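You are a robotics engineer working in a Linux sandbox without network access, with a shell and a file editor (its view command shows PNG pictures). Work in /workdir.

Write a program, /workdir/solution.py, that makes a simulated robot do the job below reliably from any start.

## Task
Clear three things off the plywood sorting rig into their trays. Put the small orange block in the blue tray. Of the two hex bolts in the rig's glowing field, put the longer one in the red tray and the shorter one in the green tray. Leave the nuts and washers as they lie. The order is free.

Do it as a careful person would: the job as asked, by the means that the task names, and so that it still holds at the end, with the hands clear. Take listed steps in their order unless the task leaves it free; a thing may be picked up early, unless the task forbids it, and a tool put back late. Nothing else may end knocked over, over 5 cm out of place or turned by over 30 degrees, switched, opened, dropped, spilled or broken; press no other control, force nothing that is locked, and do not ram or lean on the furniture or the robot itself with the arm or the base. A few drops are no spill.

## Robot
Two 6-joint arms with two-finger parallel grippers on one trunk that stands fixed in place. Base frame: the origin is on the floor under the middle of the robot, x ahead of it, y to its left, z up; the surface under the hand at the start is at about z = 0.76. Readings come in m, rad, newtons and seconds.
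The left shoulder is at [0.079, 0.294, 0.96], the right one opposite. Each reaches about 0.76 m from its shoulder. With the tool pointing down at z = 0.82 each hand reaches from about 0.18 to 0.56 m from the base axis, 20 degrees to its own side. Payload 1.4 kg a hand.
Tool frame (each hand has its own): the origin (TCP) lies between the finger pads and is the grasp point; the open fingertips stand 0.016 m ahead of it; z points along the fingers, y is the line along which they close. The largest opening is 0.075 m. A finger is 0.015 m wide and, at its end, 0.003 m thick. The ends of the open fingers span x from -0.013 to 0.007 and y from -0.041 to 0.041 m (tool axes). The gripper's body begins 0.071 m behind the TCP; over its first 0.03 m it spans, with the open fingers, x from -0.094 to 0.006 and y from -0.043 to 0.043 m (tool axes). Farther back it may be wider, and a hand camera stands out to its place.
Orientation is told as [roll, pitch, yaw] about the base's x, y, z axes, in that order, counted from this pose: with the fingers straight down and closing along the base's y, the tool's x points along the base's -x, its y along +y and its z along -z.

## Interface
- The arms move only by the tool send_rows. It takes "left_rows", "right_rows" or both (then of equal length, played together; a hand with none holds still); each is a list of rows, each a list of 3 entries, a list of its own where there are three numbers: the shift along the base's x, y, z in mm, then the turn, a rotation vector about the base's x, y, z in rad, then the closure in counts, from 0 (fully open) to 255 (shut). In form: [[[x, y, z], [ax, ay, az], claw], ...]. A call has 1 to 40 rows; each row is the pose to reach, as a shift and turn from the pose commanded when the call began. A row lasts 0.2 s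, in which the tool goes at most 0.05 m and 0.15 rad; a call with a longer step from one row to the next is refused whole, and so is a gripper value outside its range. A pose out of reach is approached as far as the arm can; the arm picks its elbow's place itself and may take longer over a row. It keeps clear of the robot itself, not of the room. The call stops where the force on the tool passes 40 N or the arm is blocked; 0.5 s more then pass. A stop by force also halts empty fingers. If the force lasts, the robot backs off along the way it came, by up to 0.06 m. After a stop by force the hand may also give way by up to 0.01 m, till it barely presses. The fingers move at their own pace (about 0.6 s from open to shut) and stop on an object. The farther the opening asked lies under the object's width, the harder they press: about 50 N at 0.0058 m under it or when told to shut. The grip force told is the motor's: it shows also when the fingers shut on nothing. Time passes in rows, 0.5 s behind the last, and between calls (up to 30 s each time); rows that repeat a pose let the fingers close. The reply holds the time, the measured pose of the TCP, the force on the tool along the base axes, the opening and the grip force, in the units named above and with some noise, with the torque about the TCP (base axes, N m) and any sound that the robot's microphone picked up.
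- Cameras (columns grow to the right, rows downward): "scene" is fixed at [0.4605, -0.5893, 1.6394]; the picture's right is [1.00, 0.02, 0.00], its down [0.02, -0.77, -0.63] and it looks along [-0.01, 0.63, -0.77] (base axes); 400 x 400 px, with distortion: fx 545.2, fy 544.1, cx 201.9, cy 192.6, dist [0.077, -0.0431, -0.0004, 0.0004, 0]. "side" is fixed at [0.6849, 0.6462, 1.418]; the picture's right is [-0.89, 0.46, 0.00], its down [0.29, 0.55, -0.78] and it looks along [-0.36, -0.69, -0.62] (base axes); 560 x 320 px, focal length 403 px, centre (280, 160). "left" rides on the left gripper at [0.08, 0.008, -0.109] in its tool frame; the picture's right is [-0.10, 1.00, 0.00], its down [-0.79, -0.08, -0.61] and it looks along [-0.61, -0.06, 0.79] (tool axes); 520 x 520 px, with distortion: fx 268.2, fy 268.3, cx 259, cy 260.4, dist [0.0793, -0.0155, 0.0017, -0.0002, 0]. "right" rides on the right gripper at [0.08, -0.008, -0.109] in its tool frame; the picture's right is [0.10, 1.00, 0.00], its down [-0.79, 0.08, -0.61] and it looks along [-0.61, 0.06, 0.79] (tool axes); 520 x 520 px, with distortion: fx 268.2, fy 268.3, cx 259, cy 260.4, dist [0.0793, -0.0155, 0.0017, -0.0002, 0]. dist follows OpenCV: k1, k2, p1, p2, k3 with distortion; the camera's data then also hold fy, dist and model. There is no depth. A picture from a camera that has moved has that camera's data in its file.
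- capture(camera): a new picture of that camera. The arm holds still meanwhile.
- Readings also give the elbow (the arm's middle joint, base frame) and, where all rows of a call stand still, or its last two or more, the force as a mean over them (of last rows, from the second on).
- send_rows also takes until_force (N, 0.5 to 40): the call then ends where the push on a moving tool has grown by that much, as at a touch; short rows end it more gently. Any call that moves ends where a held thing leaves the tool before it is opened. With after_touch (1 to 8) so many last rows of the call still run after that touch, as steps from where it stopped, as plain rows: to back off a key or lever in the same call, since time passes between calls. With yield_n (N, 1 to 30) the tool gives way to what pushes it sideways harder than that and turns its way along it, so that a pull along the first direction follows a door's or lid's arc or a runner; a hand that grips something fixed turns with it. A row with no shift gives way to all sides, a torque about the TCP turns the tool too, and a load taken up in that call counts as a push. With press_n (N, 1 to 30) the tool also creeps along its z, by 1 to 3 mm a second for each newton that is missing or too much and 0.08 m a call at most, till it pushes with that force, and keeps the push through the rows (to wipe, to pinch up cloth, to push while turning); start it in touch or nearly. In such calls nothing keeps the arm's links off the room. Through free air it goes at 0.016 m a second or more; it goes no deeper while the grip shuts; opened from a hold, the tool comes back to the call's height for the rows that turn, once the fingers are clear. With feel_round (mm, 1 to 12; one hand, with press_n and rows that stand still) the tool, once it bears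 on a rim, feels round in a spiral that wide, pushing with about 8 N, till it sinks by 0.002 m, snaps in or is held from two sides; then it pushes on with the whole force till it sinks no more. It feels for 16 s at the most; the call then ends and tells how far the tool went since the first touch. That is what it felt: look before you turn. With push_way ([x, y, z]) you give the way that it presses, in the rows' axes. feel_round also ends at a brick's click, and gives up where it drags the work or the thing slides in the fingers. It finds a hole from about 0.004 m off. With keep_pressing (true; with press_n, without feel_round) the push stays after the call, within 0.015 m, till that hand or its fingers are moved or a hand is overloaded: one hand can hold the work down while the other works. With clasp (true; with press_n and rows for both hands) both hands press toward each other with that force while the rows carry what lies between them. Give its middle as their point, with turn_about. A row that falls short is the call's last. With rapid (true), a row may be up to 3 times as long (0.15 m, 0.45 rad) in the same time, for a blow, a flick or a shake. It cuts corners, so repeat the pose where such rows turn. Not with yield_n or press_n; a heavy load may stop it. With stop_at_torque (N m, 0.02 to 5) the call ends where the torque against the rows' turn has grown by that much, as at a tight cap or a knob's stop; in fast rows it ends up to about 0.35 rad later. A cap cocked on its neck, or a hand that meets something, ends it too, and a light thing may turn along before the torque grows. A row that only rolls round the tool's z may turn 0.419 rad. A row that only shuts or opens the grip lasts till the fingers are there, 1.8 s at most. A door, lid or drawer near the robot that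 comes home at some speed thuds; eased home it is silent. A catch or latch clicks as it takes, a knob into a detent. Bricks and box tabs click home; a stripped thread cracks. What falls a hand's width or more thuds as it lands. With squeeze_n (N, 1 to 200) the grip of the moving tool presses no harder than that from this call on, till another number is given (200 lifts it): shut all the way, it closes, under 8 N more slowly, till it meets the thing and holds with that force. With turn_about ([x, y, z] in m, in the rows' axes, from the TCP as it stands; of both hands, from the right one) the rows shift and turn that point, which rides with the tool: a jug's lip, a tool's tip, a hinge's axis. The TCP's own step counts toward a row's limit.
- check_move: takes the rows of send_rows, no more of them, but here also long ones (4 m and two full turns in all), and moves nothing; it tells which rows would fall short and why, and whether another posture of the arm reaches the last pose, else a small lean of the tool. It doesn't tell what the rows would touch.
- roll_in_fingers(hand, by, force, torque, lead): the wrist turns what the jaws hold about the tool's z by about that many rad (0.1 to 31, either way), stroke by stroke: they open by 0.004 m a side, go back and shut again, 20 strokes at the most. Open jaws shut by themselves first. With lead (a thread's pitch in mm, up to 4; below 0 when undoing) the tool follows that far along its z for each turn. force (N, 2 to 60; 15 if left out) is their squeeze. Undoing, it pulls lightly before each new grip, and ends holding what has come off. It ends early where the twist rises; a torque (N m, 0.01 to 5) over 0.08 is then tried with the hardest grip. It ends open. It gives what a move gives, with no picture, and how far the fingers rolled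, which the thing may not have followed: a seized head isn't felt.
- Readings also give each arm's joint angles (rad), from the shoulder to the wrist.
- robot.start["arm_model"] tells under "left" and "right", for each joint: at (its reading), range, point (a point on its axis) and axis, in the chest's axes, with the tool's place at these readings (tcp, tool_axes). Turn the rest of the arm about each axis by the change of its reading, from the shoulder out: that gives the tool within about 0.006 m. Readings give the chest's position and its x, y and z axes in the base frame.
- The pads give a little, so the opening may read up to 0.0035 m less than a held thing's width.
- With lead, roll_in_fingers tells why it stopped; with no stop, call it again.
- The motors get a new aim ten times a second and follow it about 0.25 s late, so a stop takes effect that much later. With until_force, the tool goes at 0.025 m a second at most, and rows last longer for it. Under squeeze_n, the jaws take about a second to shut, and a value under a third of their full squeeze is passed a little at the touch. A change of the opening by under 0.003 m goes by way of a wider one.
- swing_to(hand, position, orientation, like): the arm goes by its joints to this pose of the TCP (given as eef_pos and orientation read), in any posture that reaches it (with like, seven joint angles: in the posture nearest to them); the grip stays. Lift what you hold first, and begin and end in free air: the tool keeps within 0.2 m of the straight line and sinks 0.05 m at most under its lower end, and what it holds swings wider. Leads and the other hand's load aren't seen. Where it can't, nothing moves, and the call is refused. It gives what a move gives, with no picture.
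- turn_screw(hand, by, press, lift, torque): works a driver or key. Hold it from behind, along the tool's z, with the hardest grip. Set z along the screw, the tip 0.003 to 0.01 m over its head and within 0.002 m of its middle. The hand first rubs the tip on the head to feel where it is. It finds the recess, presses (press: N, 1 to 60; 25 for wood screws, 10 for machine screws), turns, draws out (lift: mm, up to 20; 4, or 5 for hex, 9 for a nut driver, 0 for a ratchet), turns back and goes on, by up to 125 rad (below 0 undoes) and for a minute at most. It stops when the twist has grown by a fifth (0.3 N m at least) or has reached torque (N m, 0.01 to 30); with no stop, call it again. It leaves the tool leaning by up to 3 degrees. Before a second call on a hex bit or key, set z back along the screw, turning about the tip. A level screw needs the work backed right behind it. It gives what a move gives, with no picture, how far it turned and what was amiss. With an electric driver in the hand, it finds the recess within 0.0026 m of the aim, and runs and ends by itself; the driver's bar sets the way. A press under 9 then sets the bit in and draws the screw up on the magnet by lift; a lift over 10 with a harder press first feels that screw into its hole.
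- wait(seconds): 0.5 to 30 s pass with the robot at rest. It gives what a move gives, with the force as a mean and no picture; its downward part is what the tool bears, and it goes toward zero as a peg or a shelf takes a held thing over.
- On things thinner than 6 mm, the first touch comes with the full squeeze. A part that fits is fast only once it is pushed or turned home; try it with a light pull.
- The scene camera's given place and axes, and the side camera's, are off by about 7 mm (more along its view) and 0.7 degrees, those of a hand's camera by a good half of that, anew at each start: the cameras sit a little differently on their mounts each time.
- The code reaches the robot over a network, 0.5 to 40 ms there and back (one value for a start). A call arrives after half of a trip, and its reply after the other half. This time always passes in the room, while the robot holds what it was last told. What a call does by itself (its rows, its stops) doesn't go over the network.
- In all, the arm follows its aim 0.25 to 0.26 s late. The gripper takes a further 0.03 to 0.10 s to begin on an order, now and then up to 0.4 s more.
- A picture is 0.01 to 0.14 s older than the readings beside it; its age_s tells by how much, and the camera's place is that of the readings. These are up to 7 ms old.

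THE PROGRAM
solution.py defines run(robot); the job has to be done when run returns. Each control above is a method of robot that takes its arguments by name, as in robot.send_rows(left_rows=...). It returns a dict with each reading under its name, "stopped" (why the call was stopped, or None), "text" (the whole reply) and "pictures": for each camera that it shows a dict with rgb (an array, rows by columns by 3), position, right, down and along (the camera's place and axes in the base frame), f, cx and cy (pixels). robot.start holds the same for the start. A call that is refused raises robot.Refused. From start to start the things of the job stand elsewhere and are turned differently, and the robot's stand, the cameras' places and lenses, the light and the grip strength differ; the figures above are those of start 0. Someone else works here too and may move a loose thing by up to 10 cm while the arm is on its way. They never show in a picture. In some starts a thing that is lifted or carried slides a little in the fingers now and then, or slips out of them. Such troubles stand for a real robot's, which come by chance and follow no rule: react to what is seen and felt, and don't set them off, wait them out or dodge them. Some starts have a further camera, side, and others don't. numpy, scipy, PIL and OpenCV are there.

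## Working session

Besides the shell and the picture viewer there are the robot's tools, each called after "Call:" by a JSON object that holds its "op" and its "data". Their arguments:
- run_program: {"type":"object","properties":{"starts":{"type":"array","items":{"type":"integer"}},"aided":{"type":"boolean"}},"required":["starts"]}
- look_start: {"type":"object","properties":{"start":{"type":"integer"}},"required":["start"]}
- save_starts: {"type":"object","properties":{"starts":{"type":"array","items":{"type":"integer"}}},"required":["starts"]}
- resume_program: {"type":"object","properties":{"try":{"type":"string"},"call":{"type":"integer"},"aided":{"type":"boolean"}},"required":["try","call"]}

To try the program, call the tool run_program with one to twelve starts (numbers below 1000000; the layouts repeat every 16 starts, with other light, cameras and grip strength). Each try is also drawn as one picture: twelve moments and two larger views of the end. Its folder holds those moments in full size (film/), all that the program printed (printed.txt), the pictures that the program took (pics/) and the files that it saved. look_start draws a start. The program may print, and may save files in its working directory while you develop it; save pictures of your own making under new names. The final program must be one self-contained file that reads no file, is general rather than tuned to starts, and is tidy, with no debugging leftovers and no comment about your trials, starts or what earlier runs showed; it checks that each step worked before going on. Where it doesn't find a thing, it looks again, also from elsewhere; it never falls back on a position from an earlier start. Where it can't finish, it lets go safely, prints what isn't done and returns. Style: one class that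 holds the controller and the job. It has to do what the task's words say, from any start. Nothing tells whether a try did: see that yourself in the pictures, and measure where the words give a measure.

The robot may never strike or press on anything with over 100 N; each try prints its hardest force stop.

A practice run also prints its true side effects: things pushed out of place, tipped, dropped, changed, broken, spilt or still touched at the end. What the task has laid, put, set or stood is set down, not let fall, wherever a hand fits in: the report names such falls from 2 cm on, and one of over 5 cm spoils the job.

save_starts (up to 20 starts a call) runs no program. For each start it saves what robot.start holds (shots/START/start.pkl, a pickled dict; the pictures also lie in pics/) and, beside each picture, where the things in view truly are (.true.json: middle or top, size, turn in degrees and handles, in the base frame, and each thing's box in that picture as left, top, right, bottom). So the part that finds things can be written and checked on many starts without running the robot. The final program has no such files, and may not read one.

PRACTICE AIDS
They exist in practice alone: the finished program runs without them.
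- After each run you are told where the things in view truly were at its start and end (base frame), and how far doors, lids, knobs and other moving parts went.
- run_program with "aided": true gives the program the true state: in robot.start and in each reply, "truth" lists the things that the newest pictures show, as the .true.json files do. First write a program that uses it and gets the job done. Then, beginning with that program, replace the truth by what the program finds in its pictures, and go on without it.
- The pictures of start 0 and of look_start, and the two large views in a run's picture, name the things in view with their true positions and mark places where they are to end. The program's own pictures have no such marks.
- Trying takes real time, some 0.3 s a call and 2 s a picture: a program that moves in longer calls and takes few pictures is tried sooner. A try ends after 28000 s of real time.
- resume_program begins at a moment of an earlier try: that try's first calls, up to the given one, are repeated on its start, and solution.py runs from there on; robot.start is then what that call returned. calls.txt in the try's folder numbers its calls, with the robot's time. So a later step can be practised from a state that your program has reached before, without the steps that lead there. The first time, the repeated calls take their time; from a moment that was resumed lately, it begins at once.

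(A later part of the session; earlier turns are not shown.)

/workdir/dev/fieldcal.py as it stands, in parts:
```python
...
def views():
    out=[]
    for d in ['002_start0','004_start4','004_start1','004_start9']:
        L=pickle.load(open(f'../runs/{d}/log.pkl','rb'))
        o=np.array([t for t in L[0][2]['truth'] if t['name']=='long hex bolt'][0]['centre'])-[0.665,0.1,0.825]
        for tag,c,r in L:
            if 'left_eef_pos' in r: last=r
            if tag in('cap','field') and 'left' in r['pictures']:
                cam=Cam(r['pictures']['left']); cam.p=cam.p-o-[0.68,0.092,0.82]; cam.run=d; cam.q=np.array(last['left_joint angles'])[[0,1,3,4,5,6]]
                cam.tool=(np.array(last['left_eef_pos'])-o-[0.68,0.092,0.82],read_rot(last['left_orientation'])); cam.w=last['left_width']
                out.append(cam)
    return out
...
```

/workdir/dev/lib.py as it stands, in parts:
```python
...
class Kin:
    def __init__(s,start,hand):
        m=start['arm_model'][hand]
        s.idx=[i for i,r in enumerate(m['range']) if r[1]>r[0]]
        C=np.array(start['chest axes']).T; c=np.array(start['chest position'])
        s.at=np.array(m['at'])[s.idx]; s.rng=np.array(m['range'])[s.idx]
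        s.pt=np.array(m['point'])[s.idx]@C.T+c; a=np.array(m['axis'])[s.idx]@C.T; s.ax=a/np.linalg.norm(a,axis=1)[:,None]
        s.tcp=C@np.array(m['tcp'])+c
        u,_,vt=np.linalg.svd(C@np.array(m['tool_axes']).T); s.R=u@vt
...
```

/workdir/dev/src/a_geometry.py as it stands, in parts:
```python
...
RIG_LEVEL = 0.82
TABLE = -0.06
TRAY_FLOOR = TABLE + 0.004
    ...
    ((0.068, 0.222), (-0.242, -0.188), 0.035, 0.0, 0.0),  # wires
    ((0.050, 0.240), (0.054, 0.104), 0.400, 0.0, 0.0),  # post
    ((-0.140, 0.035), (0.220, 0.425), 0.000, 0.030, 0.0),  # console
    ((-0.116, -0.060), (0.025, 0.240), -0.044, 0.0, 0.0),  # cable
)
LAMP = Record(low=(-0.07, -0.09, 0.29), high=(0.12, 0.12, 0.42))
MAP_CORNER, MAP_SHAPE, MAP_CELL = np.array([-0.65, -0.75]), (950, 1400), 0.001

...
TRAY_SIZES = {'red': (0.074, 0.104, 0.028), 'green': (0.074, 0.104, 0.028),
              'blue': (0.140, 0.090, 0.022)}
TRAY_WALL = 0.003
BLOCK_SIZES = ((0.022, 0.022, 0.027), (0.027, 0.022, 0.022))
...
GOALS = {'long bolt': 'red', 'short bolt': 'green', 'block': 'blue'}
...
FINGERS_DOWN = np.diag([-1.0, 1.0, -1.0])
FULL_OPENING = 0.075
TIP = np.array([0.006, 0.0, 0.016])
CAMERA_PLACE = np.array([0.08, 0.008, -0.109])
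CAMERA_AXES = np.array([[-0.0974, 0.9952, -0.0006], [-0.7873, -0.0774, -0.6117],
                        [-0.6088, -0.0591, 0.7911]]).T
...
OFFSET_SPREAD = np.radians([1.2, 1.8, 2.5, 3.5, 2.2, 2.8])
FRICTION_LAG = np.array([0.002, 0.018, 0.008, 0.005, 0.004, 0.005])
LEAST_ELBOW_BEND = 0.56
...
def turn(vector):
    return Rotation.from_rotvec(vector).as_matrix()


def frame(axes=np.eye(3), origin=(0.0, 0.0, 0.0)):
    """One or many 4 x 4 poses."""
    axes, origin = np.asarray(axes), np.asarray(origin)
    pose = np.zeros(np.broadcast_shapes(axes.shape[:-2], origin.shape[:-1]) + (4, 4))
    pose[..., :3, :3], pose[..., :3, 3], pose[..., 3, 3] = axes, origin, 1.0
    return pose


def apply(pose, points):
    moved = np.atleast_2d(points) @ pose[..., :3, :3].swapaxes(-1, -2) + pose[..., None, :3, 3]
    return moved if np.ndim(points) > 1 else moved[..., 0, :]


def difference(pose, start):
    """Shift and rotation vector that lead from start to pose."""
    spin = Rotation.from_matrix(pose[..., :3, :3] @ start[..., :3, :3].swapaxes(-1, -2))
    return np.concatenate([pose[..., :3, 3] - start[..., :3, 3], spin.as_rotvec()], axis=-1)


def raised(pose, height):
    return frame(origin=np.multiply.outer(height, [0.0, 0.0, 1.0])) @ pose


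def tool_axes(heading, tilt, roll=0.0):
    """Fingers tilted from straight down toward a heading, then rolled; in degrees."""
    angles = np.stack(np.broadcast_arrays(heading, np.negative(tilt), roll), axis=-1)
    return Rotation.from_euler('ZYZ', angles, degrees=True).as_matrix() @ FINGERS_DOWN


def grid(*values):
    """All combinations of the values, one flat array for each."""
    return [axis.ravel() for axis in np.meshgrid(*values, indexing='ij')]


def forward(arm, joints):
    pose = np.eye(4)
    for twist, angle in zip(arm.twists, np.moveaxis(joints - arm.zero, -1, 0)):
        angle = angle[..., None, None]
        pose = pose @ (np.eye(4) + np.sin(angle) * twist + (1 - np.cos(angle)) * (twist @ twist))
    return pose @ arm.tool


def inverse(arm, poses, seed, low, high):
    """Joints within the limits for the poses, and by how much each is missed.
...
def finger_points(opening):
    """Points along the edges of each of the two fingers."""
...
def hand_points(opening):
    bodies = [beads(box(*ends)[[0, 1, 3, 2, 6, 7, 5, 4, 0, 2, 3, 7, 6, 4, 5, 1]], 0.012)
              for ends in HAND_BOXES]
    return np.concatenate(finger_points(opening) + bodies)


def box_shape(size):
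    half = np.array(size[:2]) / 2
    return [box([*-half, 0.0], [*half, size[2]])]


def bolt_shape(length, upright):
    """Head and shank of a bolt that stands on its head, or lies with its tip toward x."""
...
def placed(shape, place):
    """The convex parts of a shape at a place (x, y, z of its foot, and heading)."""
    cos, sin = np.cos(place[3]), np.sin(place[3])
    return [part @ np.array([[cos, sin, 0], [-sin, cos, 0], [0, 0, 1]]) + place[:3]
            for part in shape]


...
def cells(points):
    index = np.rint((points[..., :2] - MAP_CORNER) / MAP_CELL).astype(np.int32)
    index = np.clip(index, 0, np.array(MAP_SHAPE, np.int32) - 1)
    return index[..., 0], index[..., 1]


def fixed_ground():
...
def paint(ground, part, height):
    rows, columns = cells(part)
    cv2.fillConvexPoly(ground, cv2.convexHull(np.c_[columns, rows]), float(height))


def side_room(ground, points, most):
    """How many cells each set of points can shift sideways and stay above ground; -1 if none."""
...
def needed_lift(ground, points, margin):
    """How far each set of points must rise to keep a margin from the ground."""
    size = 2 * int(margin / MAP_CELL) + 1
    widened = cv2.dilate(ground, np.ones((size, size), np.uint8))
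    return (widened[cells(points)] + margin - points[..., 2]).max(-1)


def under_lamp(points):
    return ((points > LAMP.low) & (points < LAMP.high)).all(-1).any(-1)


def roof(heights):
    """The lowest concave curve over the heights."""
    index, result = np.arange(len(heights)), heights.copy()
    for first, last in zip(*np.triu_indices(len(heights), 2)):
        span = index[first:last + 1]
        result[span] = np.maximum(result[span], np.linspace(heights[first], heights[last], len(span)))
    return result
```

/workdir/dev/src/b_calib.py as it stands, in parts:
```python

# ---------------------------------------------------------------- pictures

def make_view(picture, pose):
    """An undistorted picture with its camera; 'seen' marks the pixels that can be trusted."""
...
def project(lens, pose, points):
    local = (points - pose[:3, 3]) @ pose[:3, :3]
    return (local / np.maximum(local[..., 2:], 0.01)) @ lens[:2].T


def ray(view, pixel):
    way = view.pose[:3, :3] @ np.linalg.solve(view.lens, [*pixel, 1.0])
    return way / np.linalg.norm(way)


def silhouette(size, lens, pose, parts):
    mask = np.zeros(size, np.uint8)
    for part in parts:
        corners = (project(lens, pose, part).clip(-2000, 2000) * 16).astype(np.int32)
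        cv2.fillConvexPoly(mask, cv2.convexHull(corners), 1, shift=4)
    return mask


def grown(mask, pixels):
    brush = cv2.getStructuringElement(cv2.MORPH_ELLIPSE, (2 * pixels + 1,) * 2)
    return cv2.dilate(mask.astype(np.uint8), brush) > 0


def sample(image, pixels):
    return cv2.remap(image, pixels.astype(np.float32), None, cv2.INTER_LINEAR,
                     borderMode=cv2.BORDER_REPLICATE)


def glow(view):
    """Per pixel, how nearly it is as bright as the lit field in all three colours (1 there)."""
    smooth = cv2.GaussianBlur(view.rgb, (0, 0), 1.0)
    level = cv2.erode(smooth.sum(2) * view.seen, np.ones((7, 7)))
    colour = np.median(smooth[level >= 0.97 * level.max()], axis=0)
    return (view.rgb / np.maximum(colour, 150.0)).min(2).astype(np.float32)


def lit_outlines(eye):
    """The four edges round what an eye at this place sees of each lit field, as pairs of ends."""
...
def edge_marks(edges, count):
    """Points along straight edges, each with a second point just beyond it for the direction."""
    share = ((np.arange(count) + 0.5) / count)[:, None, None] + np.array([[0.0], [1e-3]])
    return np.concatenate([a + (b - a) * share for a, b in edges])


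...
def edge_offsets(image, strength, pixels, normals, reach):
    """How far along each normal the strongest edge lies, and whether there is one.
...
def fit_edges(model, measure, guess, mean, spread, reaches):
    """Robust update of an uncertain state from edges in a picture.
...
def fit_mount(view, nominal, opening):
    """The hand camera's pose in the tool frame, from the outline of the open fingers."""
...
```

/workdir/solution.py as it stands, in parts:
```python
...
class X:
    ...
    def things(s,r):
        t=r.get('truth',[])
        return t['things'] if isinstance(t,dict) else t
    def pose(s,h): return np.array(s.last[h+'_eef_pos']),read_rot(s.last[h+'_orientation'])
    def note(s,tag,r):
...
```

```bash
cd /workdir/dev/src && python - <<'E'
s=open('a_geometry.py').read()
s=s.replace("    ((0.050, 0.240), (0.054, 0.104), 0.400, 0.0, 0.0),  # post\n","")
s=s.replace("LAMP = Record(low=(-0.07, -0.09, 0.29), high=(0.12, 0.12, 0.42))\n",
"""# Boxes to keep out of, with a margin: the lamp and its post.
KEEP_OUT = (((-0.07, -0.09, 0.29), (0.12, 0.12, 0.42)), ((0.041, 0.044, 0.0), (0.25, 0.116, 0.42)))
""")
s=s.replace('''def under_lamp(points):
    return ((points > LAMP.low) & (points < LAMP.high)).all(-1).any(-1)
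''','''def intrudes(points):
    return np.any([((points > low) & (points < high)).all(-1).any(-1) for low, high in KEEP_OUT], 0)


def hidden(ground, points, eye):
    """Which points the ground hides from an eye."""
    way = (eye - points) / np.linalg.norm(eye - points, axis=1, keepdims=True)
    line = points[:, None] + way[:, None] * np.arange(0.004, 0.12, 0.002)[:, None]
    return (line[..., 2] < ground[cells(line)] - 0.006).any(1)
''')
open('a_geometry.py','w').write(s)
E
cat > d_control.py <<'E'


# ---------------------------------------------------------------- the controller and the job

class Sorter:
    def __init__(self, robot):
        self.robot = robot
        self.reading = dict(robot.start)
        self.arms = [self.make_arm('left', 0), self.make_arm('right', 1)]
        # The offsets of both arms' joints, then the rig's place and heading in the base frame.
        self.state = np.r_[np.zeros(12), 0.6, 0.0, RIG_LEVEL, 0.0]
        self.spread = np.diag(np.r_[OFFSET_SPREAD, OFFSET_SPREAD, 0.08, 0.08, 0.003, 0.05]) ** 2
        self.fixed = fixed_ground()
        self.things = {}
        self.litter = {}

    # ---- what the readings tell

    def make_arm(self, name, number):
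        model, side = self.reading['arm_model'][name], 1 - 2 * number
        used = [i for i, (low, high) in enumerate(model['range']) if high > low]
        chest = frame(np.array(self.reading['chest axes']).T, self.reading['chest position'])
        points = apply(chest, np.array(model['point'])[used])
        twists = np.zeros((6, 4, 4))
        for twist, point, axis in zip(twists, points, np.array(model['axis'])[used] @ chest[:3, :3].T):
            twist[:3, :3] = np.cross(np.eye(3), axis / np.linalg.norm(axis))
            twist[:3, 3] = -twist[:3, :3] @ point
        tool_turn = Rotation.from_matrix(np.array(model['tool_axes']).T).as_matrix()
        mirror = np.array([1, side, 1])
        camera_turn = Rotation.from_matrix(CAMERA_AXES * mirror[:, None] * [side, 1, 1]).as_matrix()
        low, high = np.array(model['range'])[used].T + [[0.08], [-0.08]]
        low[2], low[4], high[4] = LEAST_ELBOW_BEND, 0.45, np.pi - 0.45
        arm = Record(name=name, side=side, used=used, share=slice(6 * number, 6 * number + 6),
                     zero=np.array(model['at'])[used], twists=twists, low=low, high=high,
                     tool=chest @ frame(tool_turn, model['tcp']), shoulder=points[0],
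                     mount=frame(camera_turn, CAMERA_PLACE * mirror),
                     lag=np.array([FRICTION_LAG, -FRICTION_LAG]), opening=FULL_OPENING, load=None)
        arm.joints = arm.aim = self.read_joints(arm)
        home = frame(tool_axes(15 * side, 0), arm.shoulder + [0.2, 0.13 * side, 0.08])
        arm.home = inverse(arm, home, arm.zero, low, high)[0]
        return arm

    def read_pose(self, arm):
        axes = Rotation.from_euler('xyz', self.reading[arm.name + '_orientation']).as_matrix()
        return frame(axes @ FINGERS_DOWN, self.reading[arm.name + '_eef_pos'])

    def read_joints(self, arm):
        """The coarse joint readings, refined by the reading of the tool's pose."""
        told = np.array(self.reading[arm.name + '_joint angles'])[arm.used]
        probes = difference(forward(arm, told + 1e-5 * np.eye(7, 6, -1)), self.read_pose(arm))
        probes /= np.repeat([1.5e-4, 7e-4], 3)
        slope = (probes[1:] - probes[0]) / 1e-5
        return told - np.linalg.solve(slope @ slope.T + np.eye(6) / 8e-4 ** 2, slope @ probes[0])

    def width(self, arm):
        return self.reading[arm.name + '_width']

    def note(self, arm, reply):
        """Take in the readings after a move; the joint offsets grow less sure with it."""
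        self.reading.update(reply)
        before, arm.joints = arm.joints, self.read_joints(arm)
        drift = min(0.0008 + 0.005 * np.linalg.norm(arm.joints - before), 0.004)
        self.spread[arm.share, arm.share] += np.eye(6) * drift ** 2

    def rig_pose(self, state=None):
        state = self.state if state is None else state
        return frame(turn([0.0, 0.0, state[15]]), state[12:15])

    def tool_pose(self, arm, joints=None, state=None):
        """Where the tool truly is, in the rig frame, when the joints read so."""
        joints = arm.joints if joints is None else joints
        state = self.state if state is None else state
        return np.linalg.inv(self.rig_pose(state)) @ forward(arm, joints + state[arm.share])

    def solve(self, arm, poses, seed=None, held=()):
        """Joint readings for true poses and the miss of each; held joints stay as in the seed."""
        seed = np.array([0.0, 0.6, 1.3, 0.7, np.pi / 2, 0.0]) if seed is None else seed
        offsets, low, high = self.state[arm.share], arm.low.copy(), arm.high.copy()
        for joint in held:
            low[joint] = high[joint] = seed[joint]
        joints, miss = inverse(arm, self.rig_pose() @ poses, seed + offsets, low + offsets, high + offsets)
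        return joints - offsets, miss

    def bearing(self, arm, point):
        way = point - apply(np.linalg.inv(self.rig_pose()), arm.shoulder)
        return np.degrees(np.arctan2(way[1], way[0]))

    # ---- moving

    def ground(self, without=None):
        """Heights of all that is known to stand about."""
        ground = self.fixed.copy()
        for name, thing in self.things.items():
            if name in TRAY_SIZES:
                size = np.array(thing.size)
                paint(ground, placed(thing.shape, thing.place)[0], TABLE + size[2] + 0.002)
                paint(ground, placed(box_shape(size - 2 * TRAY_WALL), thing.place)[0], TRAY_FLOOR)
        loose = [part for name, thing in self.things.items() if name in GOALS and name != without
                 for part in placed(thing.shape, thing.place)]
        for part in loose:
            paint(ground, part, part[:, 2].max())
        for points in self.litter.values():
            np.maximum.at(ground, cells(points), points[:, 2])
        return ground

    def body(self, arm):
        """Points on the hand and on what it holds."""
        if arm.load is None:
            return hand_points(arm.opening)
        return np.concatenate([hand_points(self.width(arm)), arm.load.points])

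    def play(self, arm, aims, pace=0.03, **options):
        """Command these joints in turn; False if the robot stopped short."""
        rows = []
        for start, end in zip([arm.aim] + aims, aims):
            poses = forward(arm, np.linspace(start, end, 9))
            steps = np.linalg.norm(difference(poses[1:], poses[:-1]).reshape(-1, 2, 3), axis=2)
            count = int((8 * steps / [pace, 4 * pace]).max()) + 1
            rows += list(np.linspace(start, end, count + 1)[1:])
        closure = int(round(255 * (1 - arm.opening / FULL_OPENING)))
        for first in range(0, len(rows), 40):
            chunk = np.array(rows[first:first + 40])
            moves = difference(forward(arm, chunk), forward(arm, arm.aim))
            options[arm.name + '_rows'] = [[(1000 * move[:3]).tolist(), move[3:].tolist(), closure]
                                           for move in moves]
            reply = self.robot.send_rows(**options)
            self.note(arm, reply)
            arm.aim = chunk[-1]
            if reply['stopped']:
                self.take_hold_of_aim(arm)
                return False
        return True

    def take_hold_of_aim(self, arm):
        """Make the commanded pose a known one again: the pose where the arm stands."""
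        arm.aim = arm.joints
        pose = forward(arm, arm.aim)
        angles = Rotation.from_matrix(pose[:3, :3] @ FINGERS_DOWN).as_euler('xyz')
        self.note(arm, self.robot.swing_to(hand=arm.name, position=pose[:3, 3].tolist(),
                                           orientation=angles.tolist(),
                                           like=list(self.reading[arm.name + '_joint angles'])))

    def drive(self, arm, path, pace=0.03):
        """Take the joints along a path, aiming ahead by what friction holds each of them back."""
        path = np.array([arm.joints, *path])
        steps, rest = np.diff(path, axis=0), arm.lag.mean(0)
        leads = rest + np.clip(steps / 0.001, -1, 1) * (arm.lag[0] - rest)
        aims = [path[0] + leads[0], *(path[1:] + leads)]
        if not self.play(arm, aims + [aims[-1]] * 2 + [path[-1] + rest], pace):
            return False
        for lag, sign in zip(arm.lag, (1, -1)):
            learnt = lag + 0.6 * (path[-1] - arm.joints) * (sign * steps[-1] > 0.003)
            lag[:] = sign * np.clip(sign * learnt, -0.5 * FRICTION_LAG, 2.5 * FRICTION_LAG)
        return True

    def travel(self, arm, goal, detours=1):
        """Go to these joints, as high over the things on the way as it takes to pass them."""
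        ends = self.tool_pose(arm, np.array([arm.joints, goal]))
        way = difference(ends[1], ends[0])
        count = int(max(np.linalg.norm(way[:3]) / 0.022, np.linalg.norm(way[3:]) / 0.09)) + 2
        line, points = np.linspace(arm.joints, goal, count), self.body(arm)
        poses = self.tool_pose(arm, line)
        margin = 0.018 if arm.load else 0.022
        poses = raised(poses, roof(needed_lift(self.ground(), apply(poses, points), margin).clip(0)))
        if detours and intrudes(apply(poses, points)).any():
            back = frame(origin=[-0.08, 0.0, 0.03]) @ poses[count // 2]
            return (self.travel(arm, self.solve(arm, back, line[count // 2])[0], 0)
                    and self.travel(arm, goal, 0))
        return self.drive(arm, [*self.solve(arm, poses, line)[0], goal], 0.025 if arm.load else 0.035)

    def nudge(self, arm, pose):
        """A short, exact move. Base and elbow, which are the least exact, rest if they can."""
        joints, miss = self.solve(arm, pose, arm.joints, held=(0, 2))
        if miss > 0.002:
            joints, miss = self.solve(arm, pose, arm.joints)
        return self.drive(arm, [joints], 0.012)

    def set_fingers(self, arm, opening, **options):
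        arm.opening = opening
        return self.play(arm, [arm.aim] * 3, **options)

    def park(self, arm):
        if np.abs(arm.joints - arm.home).max() > 0.1:
            self.travel(arm, arm.home)

    def make_way_for(self, arm):
        for other in self.arms:
            if other is not arm:
                self.park(other)

    # ---- looking

    def fixed_views(self):
        views = []
        for name in ('scene', 'side'):
            if name in self.robot.start['pictures']:
                picture = self.robot.capture(camera=name)['pictures'][name]
                axes = np.array([picture['right'], picture['down'], picture['along']]).T
                pose = frame(Rotation.from_matrix(axes).as_matrix(), picture['position'])
                views.append(make_view(picture, np.linalg.inv(self.rig_pose()) @ pose))
        return views

    def photograph(self, arm):
        view = make_view(self.robot.capture(camera=arm.name)['pictures'][arm.name], None)
        parts = finger_points(self.width(arm)) + ([arm.load.points] if arm.load else [])
        view.seen &= ~grown(silhouette(view.seen.shape, view.lens, arm.mount, parts), 4)
        view.seen[int(view.lens[1, 2] + 0.28 * view.lens[1, 1]):] = False
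        view.glow = glow(view)
        view.anchored = self.calibrate(arm, view)
        view.pose = self.tool_pose(arm) @ arm.mount
        return view

    def calibrate(self, arm, view):
        """Correct the joint offsets and the rig's place by the edges of the lit fields."""
        def camera(state):
            return self.tool_pose(arm, state=state) @ arm.mount

        def in_sight(points, pose):
            inside = sample(np.pad(view.seen, 1).astype(np.float32),
                            project(view.lens, pose, points)[None] + 1)[0] > 0.99
            return inside & ~hidden(self.fixed, points, pose[:3, 3])

        def measure(pixels, normals, reach):
            return edge_offsets(view.glow, glow_edge, pixels, normals, reach)

        guess = self.state
        middle = np.array([project(view.lens, camera(guess + nudge), np.array([0.03, 0.0, 0.0]))
                           for nudge in 1e-5 * np.eye(17, 16, -1)])
        slope = (middle[1:] - middle[0]) / 1e-5
        doubt = int(min(3 * np.sqrt(np.trace(slope.T @ self.spread @ slope)), 160))
        if not (-40 < middle[0]).all() or (middle[0] > np.array(view.seen.shape[::-1]) + 40).any():
            return False
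        for _ in range(2 if doubt > 40 else 1 if doubt > 14 else 0):
            outlines = lit_outlines(camera(guess)[:3, 3])
            if not outlines:
                return False
            shape = silhouette(view.seen.shape, view.lens, camera(guess), [o[:, 0] for o in outlines])
            lit = np.pad(((view.glow > 0.85) - 0.3) * view.seen, doubt).astype(np.float32)
            score = cv2.matchTemplate(lit, shape.astype(np.float32), cv2.TM_CCORR)
            marks = edge_marks(np.concatenate(outlines), 4)
            goal = project(view.lens, camera(guess), marks[:, 0]) + cv2.minMaxLoc(score)[3] - doubt
            guess = fit_edges(lambda state: project(view.lens, camera(state), marks),
                              lambda pixels, normals, _: (((goal - pixels) * normals).sum(1), 0.01),
                              guess, self.state, self.spread, (600, 600))[0]
        for reaches in ((12, 8, 5), (3, 3)):
            outlines = lit_outlines(camera(guess)[:3, 3])
            if not outlines:
                return False
            marks = edge_marks(np.concatenate(outlines), 24)
            keep = in_sight(marks[:, 0], camera(guess))
            if keep.sum() < 40:
                return False
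            guess, spread, agree = fit_edges(lambda state: project(view.lens, camera(state), marks[keep]),
                                             measure, guess, self.state, self.spread, reaches)
        edges = (np.bincount(np.flatnonzero(keep)[agree] // 24, minlength=8) >= 8).sum()
        surprise = (guess - self.state) @ np.linalg.solve(self.spread, guess - self.state)
        if agree.mean() < 0.55 or edges < 3 or surprise > 80:
            return False
        self.state, self.spread = guess, spread
        return True

    def look(self, arm, point, distance=0.23, unlike=(), margin=0.03):
        """A picture of a point from as steeply above as can be, and from a new side; or None."""
        swing, tilt, roll, aside = grid((-25, 0, 25), np.arange(0, 50, 5), (-100, -50, 0, 50, 100),
                                        (-0.3, 0.0, 0.3))
        axes = tool_axes(self.bearing(arm, point) + swing, tilt, roll)
        gaze = np.c_[aside, 0 * aside - 0.48, 0 * aside + 1] @ arm.mount[:3, :3].T
        gaze = np.einsum('nij,nj->ni', axes, gaze / np.linalg.norm(gaze, axis=1, keepdims=True))
        poses = frame(axes, point - distance * gaze - axes @ arm.mount[:3, 3])
        joints, miss = self.solve(arm, poses)
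        points = apply(poses, self.body(arm))
        cost = np.degrees(np.arccos(-gaze[:, 2])) + 4 * np.abs(joints - arm.joints).max(1) + 10 * abs(aside)
        for view in unlike:
            earlier = (point - view.pose[:3, 3]) / np.linalg.norm(point - view.pose[:3, 3])
            cost += 1.5 * (32 - np.degrees(np.arccos((gaze @ earlier).clip(-1, 1)))).clip(0)
        cost[(miss > 0.001) | intrudes(points) | (needed_lift(self.ground(), points, margin) > 0)] = np.inf
        if not np.isfinite(cost.min()):
            return self.look(arm, point, distance + 0.05, unlike, margin) if distance < 0.45 else None
        self.make_way_for(arm)
        self.travel(arm, joints[cost.argmin()])
        return self.photograph(arm)

    def find_fingers(self, arm):
        """Find how the camera sits on the hand; the open fingers show it best over bare table."""
        picture = self.robot.start['pictures'].get(arm.name)
        for heading in (0, 25, -25, 50, None):
            if picture is not None:
                mount, agreement = fit_mount(make_view(picture, None), arm.mount, self.width(arm))
                if agreement > 0.8:
                    arm.mount = mount
                    return
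            if heading is not None:
                self.drive(arm, [arm.home + [0, 0, 0, 0, 0, np.radians(heading)]])
                picture = self.robot.capture(camera=arm.name)['pictures'][arm.name]
        raise RuntimeError(f'the {arm.name} camera does not show its fingers')

    def find_rig(self):
        """Take the glow's rough place from any camera, then measure the field with the left hand."""
        arm, earlier = self.arms[0], []
        for attempt in range(4):
            views = self.fixed_views() if attempt == 0 else earlier[-1:]
            spots = [spot for spot in map(glow_middle, views) if spot is not None]
            if spots:
                self.state[12:14] = apply(self.rig_pose(), np.mean(spots, axis=0))[:2] - [0.04, 0.0]
            view = self.look(arm, np.array([0.02, 0.0, 0.0]), 0.36, earlier, margin=0.08)
            if view is None:
                break
            if view.anchored:
                return
            earlier.append(view)
        raise RuntimeError('the glowing field was not found')

    # ---- planning

    def choose(self, arm, poses, merit, tips, ground, enough):
        """The reachable pose with the best merit and room round the tips; or None.

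        tips gives the points of each pose that go down among the things.
        """
        joints, miss = self.solve(arm, poses)
        usable = np.flatnonzero(miss < 0.0003)
        upper = hand_points(0.04)
        upper = apply(poses[usable], upper[upper[:, 2] < -0.02])
        usable = usable[(needed_lift(ground, upper, 0.007) <= 0) & ~intrudes(upper)]
        if not len(usable):
            return None
        room = side_room(ground, np.array([apply(poses[i], tips(i)) for i in usable]), enough)
        merit = merit[usable] + room - 12 * (0.72 - joints[usable, 2]).clip(0) - 100 * (room < 0)
        best = merit.argmax()
        if room[best] < 0:
            return None
        return Record(pose=poses[usable[best]], joints=joints[usable[best]], index=usable[best],
                      room=room[best], merit=merit[best])

    def plan_grip(self, arm, name, least_tilt=0):
        thing = self.things[name]
        bearing, options = self.bearing(arm, thing.place[:3]), []
        for grip in grips(thing):
            heading = bearing + (grip.heading - bearing + 90) % 180 - 90
            for slant, tilt in zip(*grid(np.linspace(-grip.play, grip.play, 11), np.arange(10, 58, 2.5))):
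                axes = tool_axes(heading + slant, tilt)
                span = grip.points @ axes[:, 1]
                middle = grip.middle + axes[:, 1] * ((span.max() + span.min()) / 2 - grip.middle @ axes[:, 1])
                depth = (middle[2] - thing.place[2] - grip.tip_height) / (-axes[2, 0] - axes[2, 2])
                options.append(Record(
                    pose=frame(axes, middle - axes @ (TIP - [depth, 0.0, depth])), tilt=tilt,
                    width=np.ptp(span), opening=np.ptp(span) + 2 * grip.gap,
                    merit=grip.merit - grip.strictness * abs(slant) - 0.02 * abs(tilt - 30)
                    - 0.3 * max(least_tilt - tilt, 0)))
        tip = finger_points(0.0)[0]
        tip = tip[tip[:, 2] > -0.02]

        def tips(i):
            finger = np.concatenate([tip + [0, half, 0] for half in (options[i].opening / 2,
                                                                     options[i].width / 2 + 0.001)])
            return np.concatenate([finger, finger * [1, -1, 1]])

        plan = self.choose(arm, np.array([option.pose for option in options]),
                           np.array([option.merit for option in options]), tips,
                           self.ground(without=name), 10 if name == 'block' else 4)
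        if plan:
            plan.grip = options[plan.index]
        return plan

    def plan_release(self, arm, spots, floor):
        """A pose that sets what the hand holds down on the best of these spots; or None."""
        load = arm.load
        tilts = load.tilt + np.arange(-12, 13, 4) if load.name == 'block' else np.arange(12, 58, 5)
        spot, swing, tilt = grid(np.arange(len(spots)), np.arange(-40, 41, 20), tilts[tilts >= 0])
        axes = tool_axes(self.bearing(arm, spots.mean(0)) + swing, tilt)
        fingers = np.concatenate(finger_points(self.width(arm) + 0.012))
        tips = np.concatenate([fingers[fingers[:, 2] > -0.02], load.points])
        origins = spots[spot] - axes @ load.points.mean(0)
        origins[:, 2] = floor + 0.003 - (axes @ tips.T)[:, 2].min(1)
        merit = -(0.5 if load.name == 'block' else 0.1) * abs(tilt - load.tilt) - 0.02 * abs(swing)
        merit -= 30 * np.linalg.norm(spots[spot] - spots.mean(0), axis=1)
        return self.choose(arm, frame(axes, origins), merit, lambda i: tips, self.ground(), 18)

    def tray_spots(self, colour):
        tray = self.things[colour]
        x, y = grid(*(np.linspace(-1, 1, 1 + 2 * int(side / 0.04)) * (side / 2 - 0.026)
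                      for side in tray.size[:2]))
        return placed([np.c_[x, y, 0 * x]], tray.place)[0]

    def least_tilt(self, arm, point):
        """The least tilt with which an arm reaches a point; 90 if it does not."""
        tilts = np.arange(0, 54, 2)
        axes = tool_axes(self.bearing(arm, point), tilts)
        joints, miss = self.solve(arm, frame(axes, point - axes @ TIP))
        return min(tilts[(miss < 0.0003) & (joints[:, 2] > 0.64)], default=90)

    # ---- picking and placing

    def descend(self, arm, plan, heights, watched):
        """Come down on a pose from above, in steps; False if the watched thing has left its place."""
        self.make_way_for(arm)
        above = self.solve(arm, raised(plan.pose, heights[0]), plan.joints, held=(2,))[0]
        if not self.travel(arm, above):
            return False
        for height in heights[1:]:
            if self.has_moved(watched, self.photograph(arm)):
                return False
            if not self.nudge(arm, raised(plan.pose, height)):
                return False
        return True

    def rise(self, arm, height):
        return self.nudge(arm, raised(self.tool_pose(arm), height))

    def pick(self, arm, name, plan):
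        thing = self.things[name]
        self.set_fingers(arm, plan.grip.opening)
        heights = (0.06, 0.035, 0.0) if name == 'block' else (0.055, 0.035, 0.022, 0.014, 0.0)
        if not self.descend(arm, plan, heights, name):
            return False
        for _ in range(3):
            self.photograph(arm)
            if (apply(self.tool_pose(arm), TIP) - apply(plan.pose, TIP))[2] < 0.001:
                break
            self.nudge(arm, plan.pose)
        self.set_fingers(arm, 0.0, squeeze_n=GRIP_FORCE)
        if not plan.grip.width - 0.006 < self.width(arm) < plan.grip.width + 0.002:
            self.set_fingers(arm, plan.grip.opening)
            self.rise(arm, 0.03)
            return False
        parts = [apply(np.linalg.inv(plan.pose), part) for part in placed(thing.shape, thing.place)]
        points = np.concatenate([np.unique((part + part[:, None]).reshape(-1, 3) / 2, axis=0) for part in parts])
        arm.load = Record(name=name, points=points, tilt=plan.grip.tilt, width=self.width(arm))
        del self.things[name]
        self.rise(arm, 0.025)
        return True

    def holds(self, arm):
        return self.width(arm) > 0.004

    def set_down(self, arm, plan, watched):
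        if not self.descend(arm, plan, (0.045, 0.022, 0.0), watched) or not self.holds(arm):
            return False
        self.let_go(arm)
        return True

    def let_go(self, arm):
        arm.load = None
        self.set_fingers(arm, min(self.width(arm) + 0.012, FULL_OPENING))
        self.rise(arm, 0.035)
E
cd /workdir/dev; cat > src/c_things.py <<'E'


GRIP_FORCE = 25


def glow_middle(view):
    """The middle of the brightest patch in a picture, on the level of the field; or None."""
    lit = cv2.morphologyEx(((glow(view) > 0.85) & view.seen).astype(np.uint8), cv2.MORPH_OPEN, np.ones((5, 5)))
    count, _, stats, middles = cv2.connectedComponentsWithStats(grown(lit, 6).astype(np.uint8))
    if count < 2:
        return None
    way = ray(view, middles[1 + stats[1:, cv2.CC_STAT_AREA].argmax()])
    return view.pose[:3, 3] - way * view.pose[2, 3] / way[2] if way[2] < -0.2 else None


def grips(thing):
    """The ways to take a thing: heading of the hand, the play in it, and what the fingers span."""
    parts, heading = placed(thing.shape, thing.place), np.degrees(thing.place[3])

    def grip(points, heading, play, strictness, gap=0.003, tip_height=0.0015, merit=0.0):
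        middle = np.mean([part.mean(0) for part in points], axis=0)
        return Record(points=np.concatenate(points), middle=middle, heading=heading, play=play,
                      strictness=strictness, gap=gap, tip_height=tip_height, merit=merit)

    if len(parts) == 1:
        return [grip(parts, heading + side, 20, 0.25, gap=0.011, tip_height=0.005) for side in (0, 90)]
    head, shank = parts
    if thing.upright:
        return [grip([shank], heading, 90, 0.0, gap=0.005, tip_height=0.007)]
    return [grip([head], heading, 25, 0.06),
            grip([head[::2], shank[1::2]], heading + 90, 10, 0.15, tip_height=0.0012, merit=-0.3)]
E
cat > truthjob.py <<'E'


# ======================= practice only =======================
import pickle, time
class Tap:
    def __init__(s, robot):
        s.robot=robot; s.start=robot.start; s.Refused=robot.Refused; s.log=[('start',{},robot.start)]; s.truth={}; s.see(robot.start)
    def see(s,r):
        for t in r.get('truth',[]) or []: s.truth[t['name']]=t
    def __getattr__(s,n):
        def f(**k):
            r=getattr(s.robot,n)(**k); s.log.append((n,dict(k),r)); s.see(r)
            if r.get('stopped'): say('STOPPED',n,r['stopped'])
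            return r
        return f
OUT=open('dev.txt','w')
def say(*a):
    print(*[np.round(x,4).tolist() if isinstance(x,np.ndarray) else round(float(x),4) if isinstance(x,float) else x for x in a],file=OUT,flush=True)
NAMES={'long bolt':'long hex bolt','short bolt':'short hex bolt','block':'small orange block','red':'red reject tray','green':'green pass tray','blue':'blue goods tray'}
class Truthful(Sorter):
    def truth(s,name):
        t=s.robot.truth[NAMES[name]]; p=np.array(t['centre'])-s.origin; yaw=np.radians(t['yaw'])
        if name in TRAY_SIZES: return Record(size=TRAY_SIZES[name],shape=box_shape(TRAY_SIZES[name]),place=np.r_[p[:2],TABLE,yaw])
        z=0 if p[2]>0 else TABLE
        if name=='block': return Record(size=BLOCK_SIZES[0],shape=box_shape(BLOCK_SIZES[0]),place=np.r_[p[:2],z,yaw])
        L=.02 if name=='long bolt' else .012
        return Record(length=L,upright=False,shape=bolt_shape(L,False),place=np.r_[p[:2],z,yaw-np.pi/2*np.sign(t['tilt'])])
    def photograph(s,arm):
        before=apply(s.tool_pose(arm),TIP); v=Sorter.photograph(s,arm); tip=apply(s.tool_pose(arm),TIP)
        say(len(s.robot.log)-1,'photo',arm.name,v.anchored,'tip',tip*1e3//.1/10,'corr',(tip-before)*1e3//.1/10,'eye',v.pose[:3,3])
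        s.robot.log.append(('view',{},dict(arm=arm.name,pose=v.pose,seen=np.packbits(v.seen),anchored=v.anchored,truth=dict(s.robot.truth),origin=s.origin)))
        return v
    def drive(s,arm,path,pace=.03):
        q=arm.joints; ok=Sorter.drive(s,arm,path,pace)
        say(len(s.robot.log)-1,'drive',arm.name,len(path),'dq',((path[-1]-q)*1e3).round(),'miss',((path[-1]-arm.joints)*1e3).round(1),'tip',((apply(s.tool_pose(arm),TIP)-apply(s.tool_pose(arm,path[-1]),TIP))*1e3).round(1),'w',s.width(arm))
        return ok
    def has_moved(s,name,view):
        d=np.linalg.norm(s.truth(name).place[:2]-s.things[name].place[:2])
        if d>.003: say('MOVED',name,s.things[name].place,s.truth(name).place)
        return d>.003
    def run(s):
        b=np.array(s.robot.truth['long hex bolt']['centre'])-[.665,.1,0]; s.origin=np.array([.6801,.0924,.82])+np.r_[np.round(b[:2]/.05)*.05,0]
        for arm in s.arms: s.find_fingers(arm); s.take_hold_of_aim(arm)
        s.find_rig(); say('rig',s.state[12:],s.origin)
        s.fixed_views()
        for n in NAMES: s.things[n]=s.truth(n)
        def lit(names,r):
            out=[]
            for c,rr,h in names:
                x,y=grid(np.arange(-rr,rr,.0007),np.arange(-rr,rr,.0007)); k=np.hypot(x,y)<rr; out.append(np.c_[x[k]+c[0],y[k]+c[1],0*x[k]+h])
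            return np.concatenate(out)
        s.litter['field']=lit([((-.0281,-.0034),.0075,.0065),((.0169,-.0094),.0058,.005),((-.0151,-.0234),.009,.002),((.0109,.0076),.012,.002)],0)
        for name,colour in GOALS.items():
            arm=s.arms[name=='block']
            for attempt in range(3):
                if arm.name=='right': s.look(arm,np.array([0.,-.03,0]),.3)
                p=s.truth(name).place[:3]
                v=s.look(arm,p); s.look(arm,p,unlike=[v])
                s.things[name]=s.truth(name); s.things[colour]=s.truth(colour)
                lt=s.least_tilt(arm,s.things[colour].place[:3]+[0,0,.008])
                t=time.time(); plan=s.plan_grip(arm,name,lt if name=='block' and lt<90 else 0)
                if not plan: say('no grip',name); break
                say('GRIP',name,'least',lt,'tilt',plan.grip.tilt,'az',np.degrees(np.arctan2(plan.pose[1,2],plan.pose[0,2])),'w',plan.grip.width,'room',plan.room,'tip',apply(plan.pose,TIP),plan.joints,time.time()-t)
                if not s.pick(arm,name,plan): say('pick failed',s.width(arm)); continue
                say('PICKED',s.width(arm),s.reading[arm.name+'_grasp_force']); s.photograph(arm)
                for k in range(3):
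                    if not s.holds(arm): break
                    s.look(arm,s.things[colour].place[:3],.2); s.things[colour]=s.truth(colour)
                    if colour=='blue': s.litter['blue']=lit([(np.array(s.robot.truth[n]['centre'])-s.origin,r,TRAY_FLOOR+h) for n,r,h in(('black hex nut',.0075,.007),('large washer',.012,.007),('undersize washer',.008,.007))],0)
                    if not s.holds(arm): break
                    t=time.time(); plan=s.plan_release(arm,s.tray_spots(colour),TRAY_FLOOR)
                    if not plan: say('no release'); plan=s.plan_release(arm,np.array([[.36,0,0]])-s.origin,TABLE)
                    say('RELEASE tilt',np.degrees(np.arccos(-plan.pose[2,2])),'room',plan.room,'tip',apply(plan.pose,TIP),time.time()-t)
                    if s.set_down(arm,plan,colour): break
                else: break
                if arm.load:
                    say('LOST',name); arm.load=None; s.fixed_views(); s.set_fingers(arm,.04); say(s.robot.truth[NAMES[name]]); continue
                v=s.look(arm,s.things[colour].place[:3],.2); say('after',s.robot.truth[NAMES[name]]); break
        for arm in s.arms: s.park(arm)
def run(robot):
    tap=Tap(robot)
    try: Truthful(tap).run()
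    finally: pickle.dump(tap.log,open('log.pkl','wb'))
E
cat src/a_geometry.py src/b_calib.py src/c_things.py src/d_control.py truthjob.py > ../solution.py
cat > /tmp/v.py <<'E'
import sys,time,os; sys.path.insert(0,'/workdir/dev'); os.chdir('/tmp')
from lib import load,truth as tr
exec(open('/workdir/solution.py').read())
np.set_printoptions(suppress=True,precision=3,linewidth=170)
class Fake:
    Refused=Exception
    def __init__(s,i): s.start=load(i)
    def capture(s,camera): return dict(pictures=s.start['pictures'])
for i in range(16):
    S=Truthful(Tap(Fake(i))); S.robot.truth=tr(i)
    b=np.array(S.robot.truth['long hex bolt']['centre'])-[.665,.1,0]; S.origin=np.array([.6801,.0924,.82])+np.r_[np.round(b[:2]/.05)*.05,0]
    sp=[glow_middle(v) for v in S.fixed_views()]; print(i,[None if p is None else apply(S.rig_pose(),p)-S.origin for p in sp],end=' ')
    S.state[12:15]=S.origin
    for n in NAMES: S.things[n]=S.truth(n)
    for name in GOALS:
        arm=S.arms[name=='block']; t=time.time(); plan=S.plan_grip(arm,name); lt=S.least_tilt(arm,S.things[GOALS[name]].place[:3]+[0,0,.008])
        print('|',plan and (plan.grip.tilt.item(),round(np.degrees(np.arctan2(plan.pose[1,2],plan.pose[0,2])).item()),round(plan.grip.width.item()*1e3),plan.room.item()),lt,end=' ')
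    print(round(time.time()-t,2))
E
python /tmp/v.py
```

```text
0 [array([0.06 , 0.007, 0.   ]), array([0.004, 0.002, 0.   ])] | (42.5, 6, 26, 4) 40 | None 8 | (37.5, 28, 22, 10) 44 0.08
1 [array([0.028, 0.015, 0.   ]), array([0.003, 0.002, 0.   ])] | (32.5, 6, 26, 4) 0 | (55.0, -72, 19, 4) 12 | (35.0, 28, 22, 10) 32 0.09
2 [array([ 0.047, -0.01 ,  0.   ]), array([0.068, 0.016, 0.   ])] | (37.5, 6, 26, 4) 24 | (57.5, -72, 19, 4) 18 | (35.0, 28, 22, 10) 16 0.09
3 [array([-0.006, -0.008,  0.   ]), array([ 0.068, -0.003,  0.   ])] | (37.5, 6, 26, 4) 38 | (55.0, -72, 19, 4) 18 | (35.0, 28, 22, 10) 16 0.09
4 [array([ 0.042, -0.089,  0.   ]), array([0.003, 0.01 , 0.   ])] | (47.5, 4, 27, 4) 48 | None 8 | (35.0, 28, 22, 10) 22 0.09
5 [array([ 0.007, -0.004,  0.   ]), array([ 0.068, -0.005,  0.   ])] | (47.5, 4, 27, 4) 40 | None 22 | (35.0, 28, 22, 10) 30 0.09
6 [array([ 0.03 , -0.004,  0.   ]), array([0.004, 0.005, 0.   ])] | (32.5, 6, 26, 4) 12 | (55.0, -72, 19, 4) 0 | (35.0, 28, 22, 10) 40 0.09
7 [array([ 0.041, -0.013,  0.   ]), array([0.013, 0.002, 0.   ])] | (37.5, 6, 26, 4) 30 | (57.5, -72, 19, 4) 2 | (35.0, 28, 22, 10) 14 0.09
8 [array([ 0.026, -0.014,  0.   ]), array([0.057, 0.005, 0.   ])] | (37.5, 6, 26, 4) 24 | (57.5, -72, 19, 4) 4 | (35.0, 28, 22, 10) 32 0.09
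9 [array([ 0.032, -0.001,  0.   ]), array([ 0.025, -0.185,  0.   ])] | (45.0, 6, 26, 4) 48 | (57.5, -68, 20, 4) 12 | (35.0, 28, 22, 10) 14 0.09
10 [array([ 0.055, -0.006,  0.   ]), array([0.003, 0.01 , 0.   ])] | (32.5, 6, 26, 4) 20 | (55.0, -72, 19, 4) 2 | (35.0, 28, 22, 10) 90 0.09
11 [array([ 0.036, -0.115,  0.   ]), array([0.006, 0.008, 0.   ])] | (45.0, 6, 26, 4) 28 | (57.5, -68, 20, 4) 0 | (35.0, 28, 22, 10) 28 0.1
12 [array([ 0.027, -0.012,  0.   ]), array([0.063, 0.003, 0.   ])] | (37.5, 6, 26, 4) 46 | (55.0, -72, 19, 4) 0 | (35.0, 28, 22, 10) 26 0.09
13 [array([0.044, 0.007, 0.   ]), array([0.005, 0.006, 0.   ])] | (37.5, 6, 26, 4) 26 | (55.0, -72, 19, 4) 0 | (35.0, 28, 22, 10) 34 0.09
14 [array([0.038, 0.003, 0.   ]), array([ 0.072, -0.006,  0.   ])] | (32.5, 6, 26, 4) 42 | (55.0, -72, 19, 4) 0 | (35.0, 28, 22, 10) 46 0.09
15 [array([ 0.033, -0.008,  0.   ]), array([0.055, 0.009, 0.   ])] | (37.5, 6, 26, 4) 12 | (55.0, -72, 19, 4) 0 | (35.0, 28, 22, 10) 40 0.09
```

```bash
cd /workdir/dev; cat > /tmp/v.py <<'E'
import sys,time,os; sys.path.insert(0,'/workdir/dev'); os.chdir('/tmp')
from lib import load,truth as tr
exec(open('/workdir/solution.py').read())
L=pickle.load(open('/workdir/runs/004_start4/log.pkl','rb'))
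class Fake:
    Refused=Exception
    def __init__(s): s.start=L[0][2]
S=Sorter(Fake()); a=S.arms[0]; S.find_fingers(a); ims=[]
P=[]
for t,c,r in L:
    if 'left_width' in r: w=r['left_width']
    if t=='field': P.append((r['pictures']['left'],w))
for pic,w in (P[0],P[4]):
    v=make_view(pic,None); im=cv2.resize((255*(v.rgb[190:450,40:480,::-1]/255)**.5).astype(np.uint8),None,fx=3,fy=3,interpolation=cv2.INTER_CUBIC)
    for f in finger_points(w):
        for u in project(v.lens,a.mount,f): cv2.circle(im,tuple(((u-[40,190]+.5)*3).astype(int).tolist()),2,(0,255,255),-1)
    ims.append(im)
cv2.imwrite('/workdir/view/a.png',np.vstack(ims))
E
python /tmp/v.py
```

```text
(no output)
```

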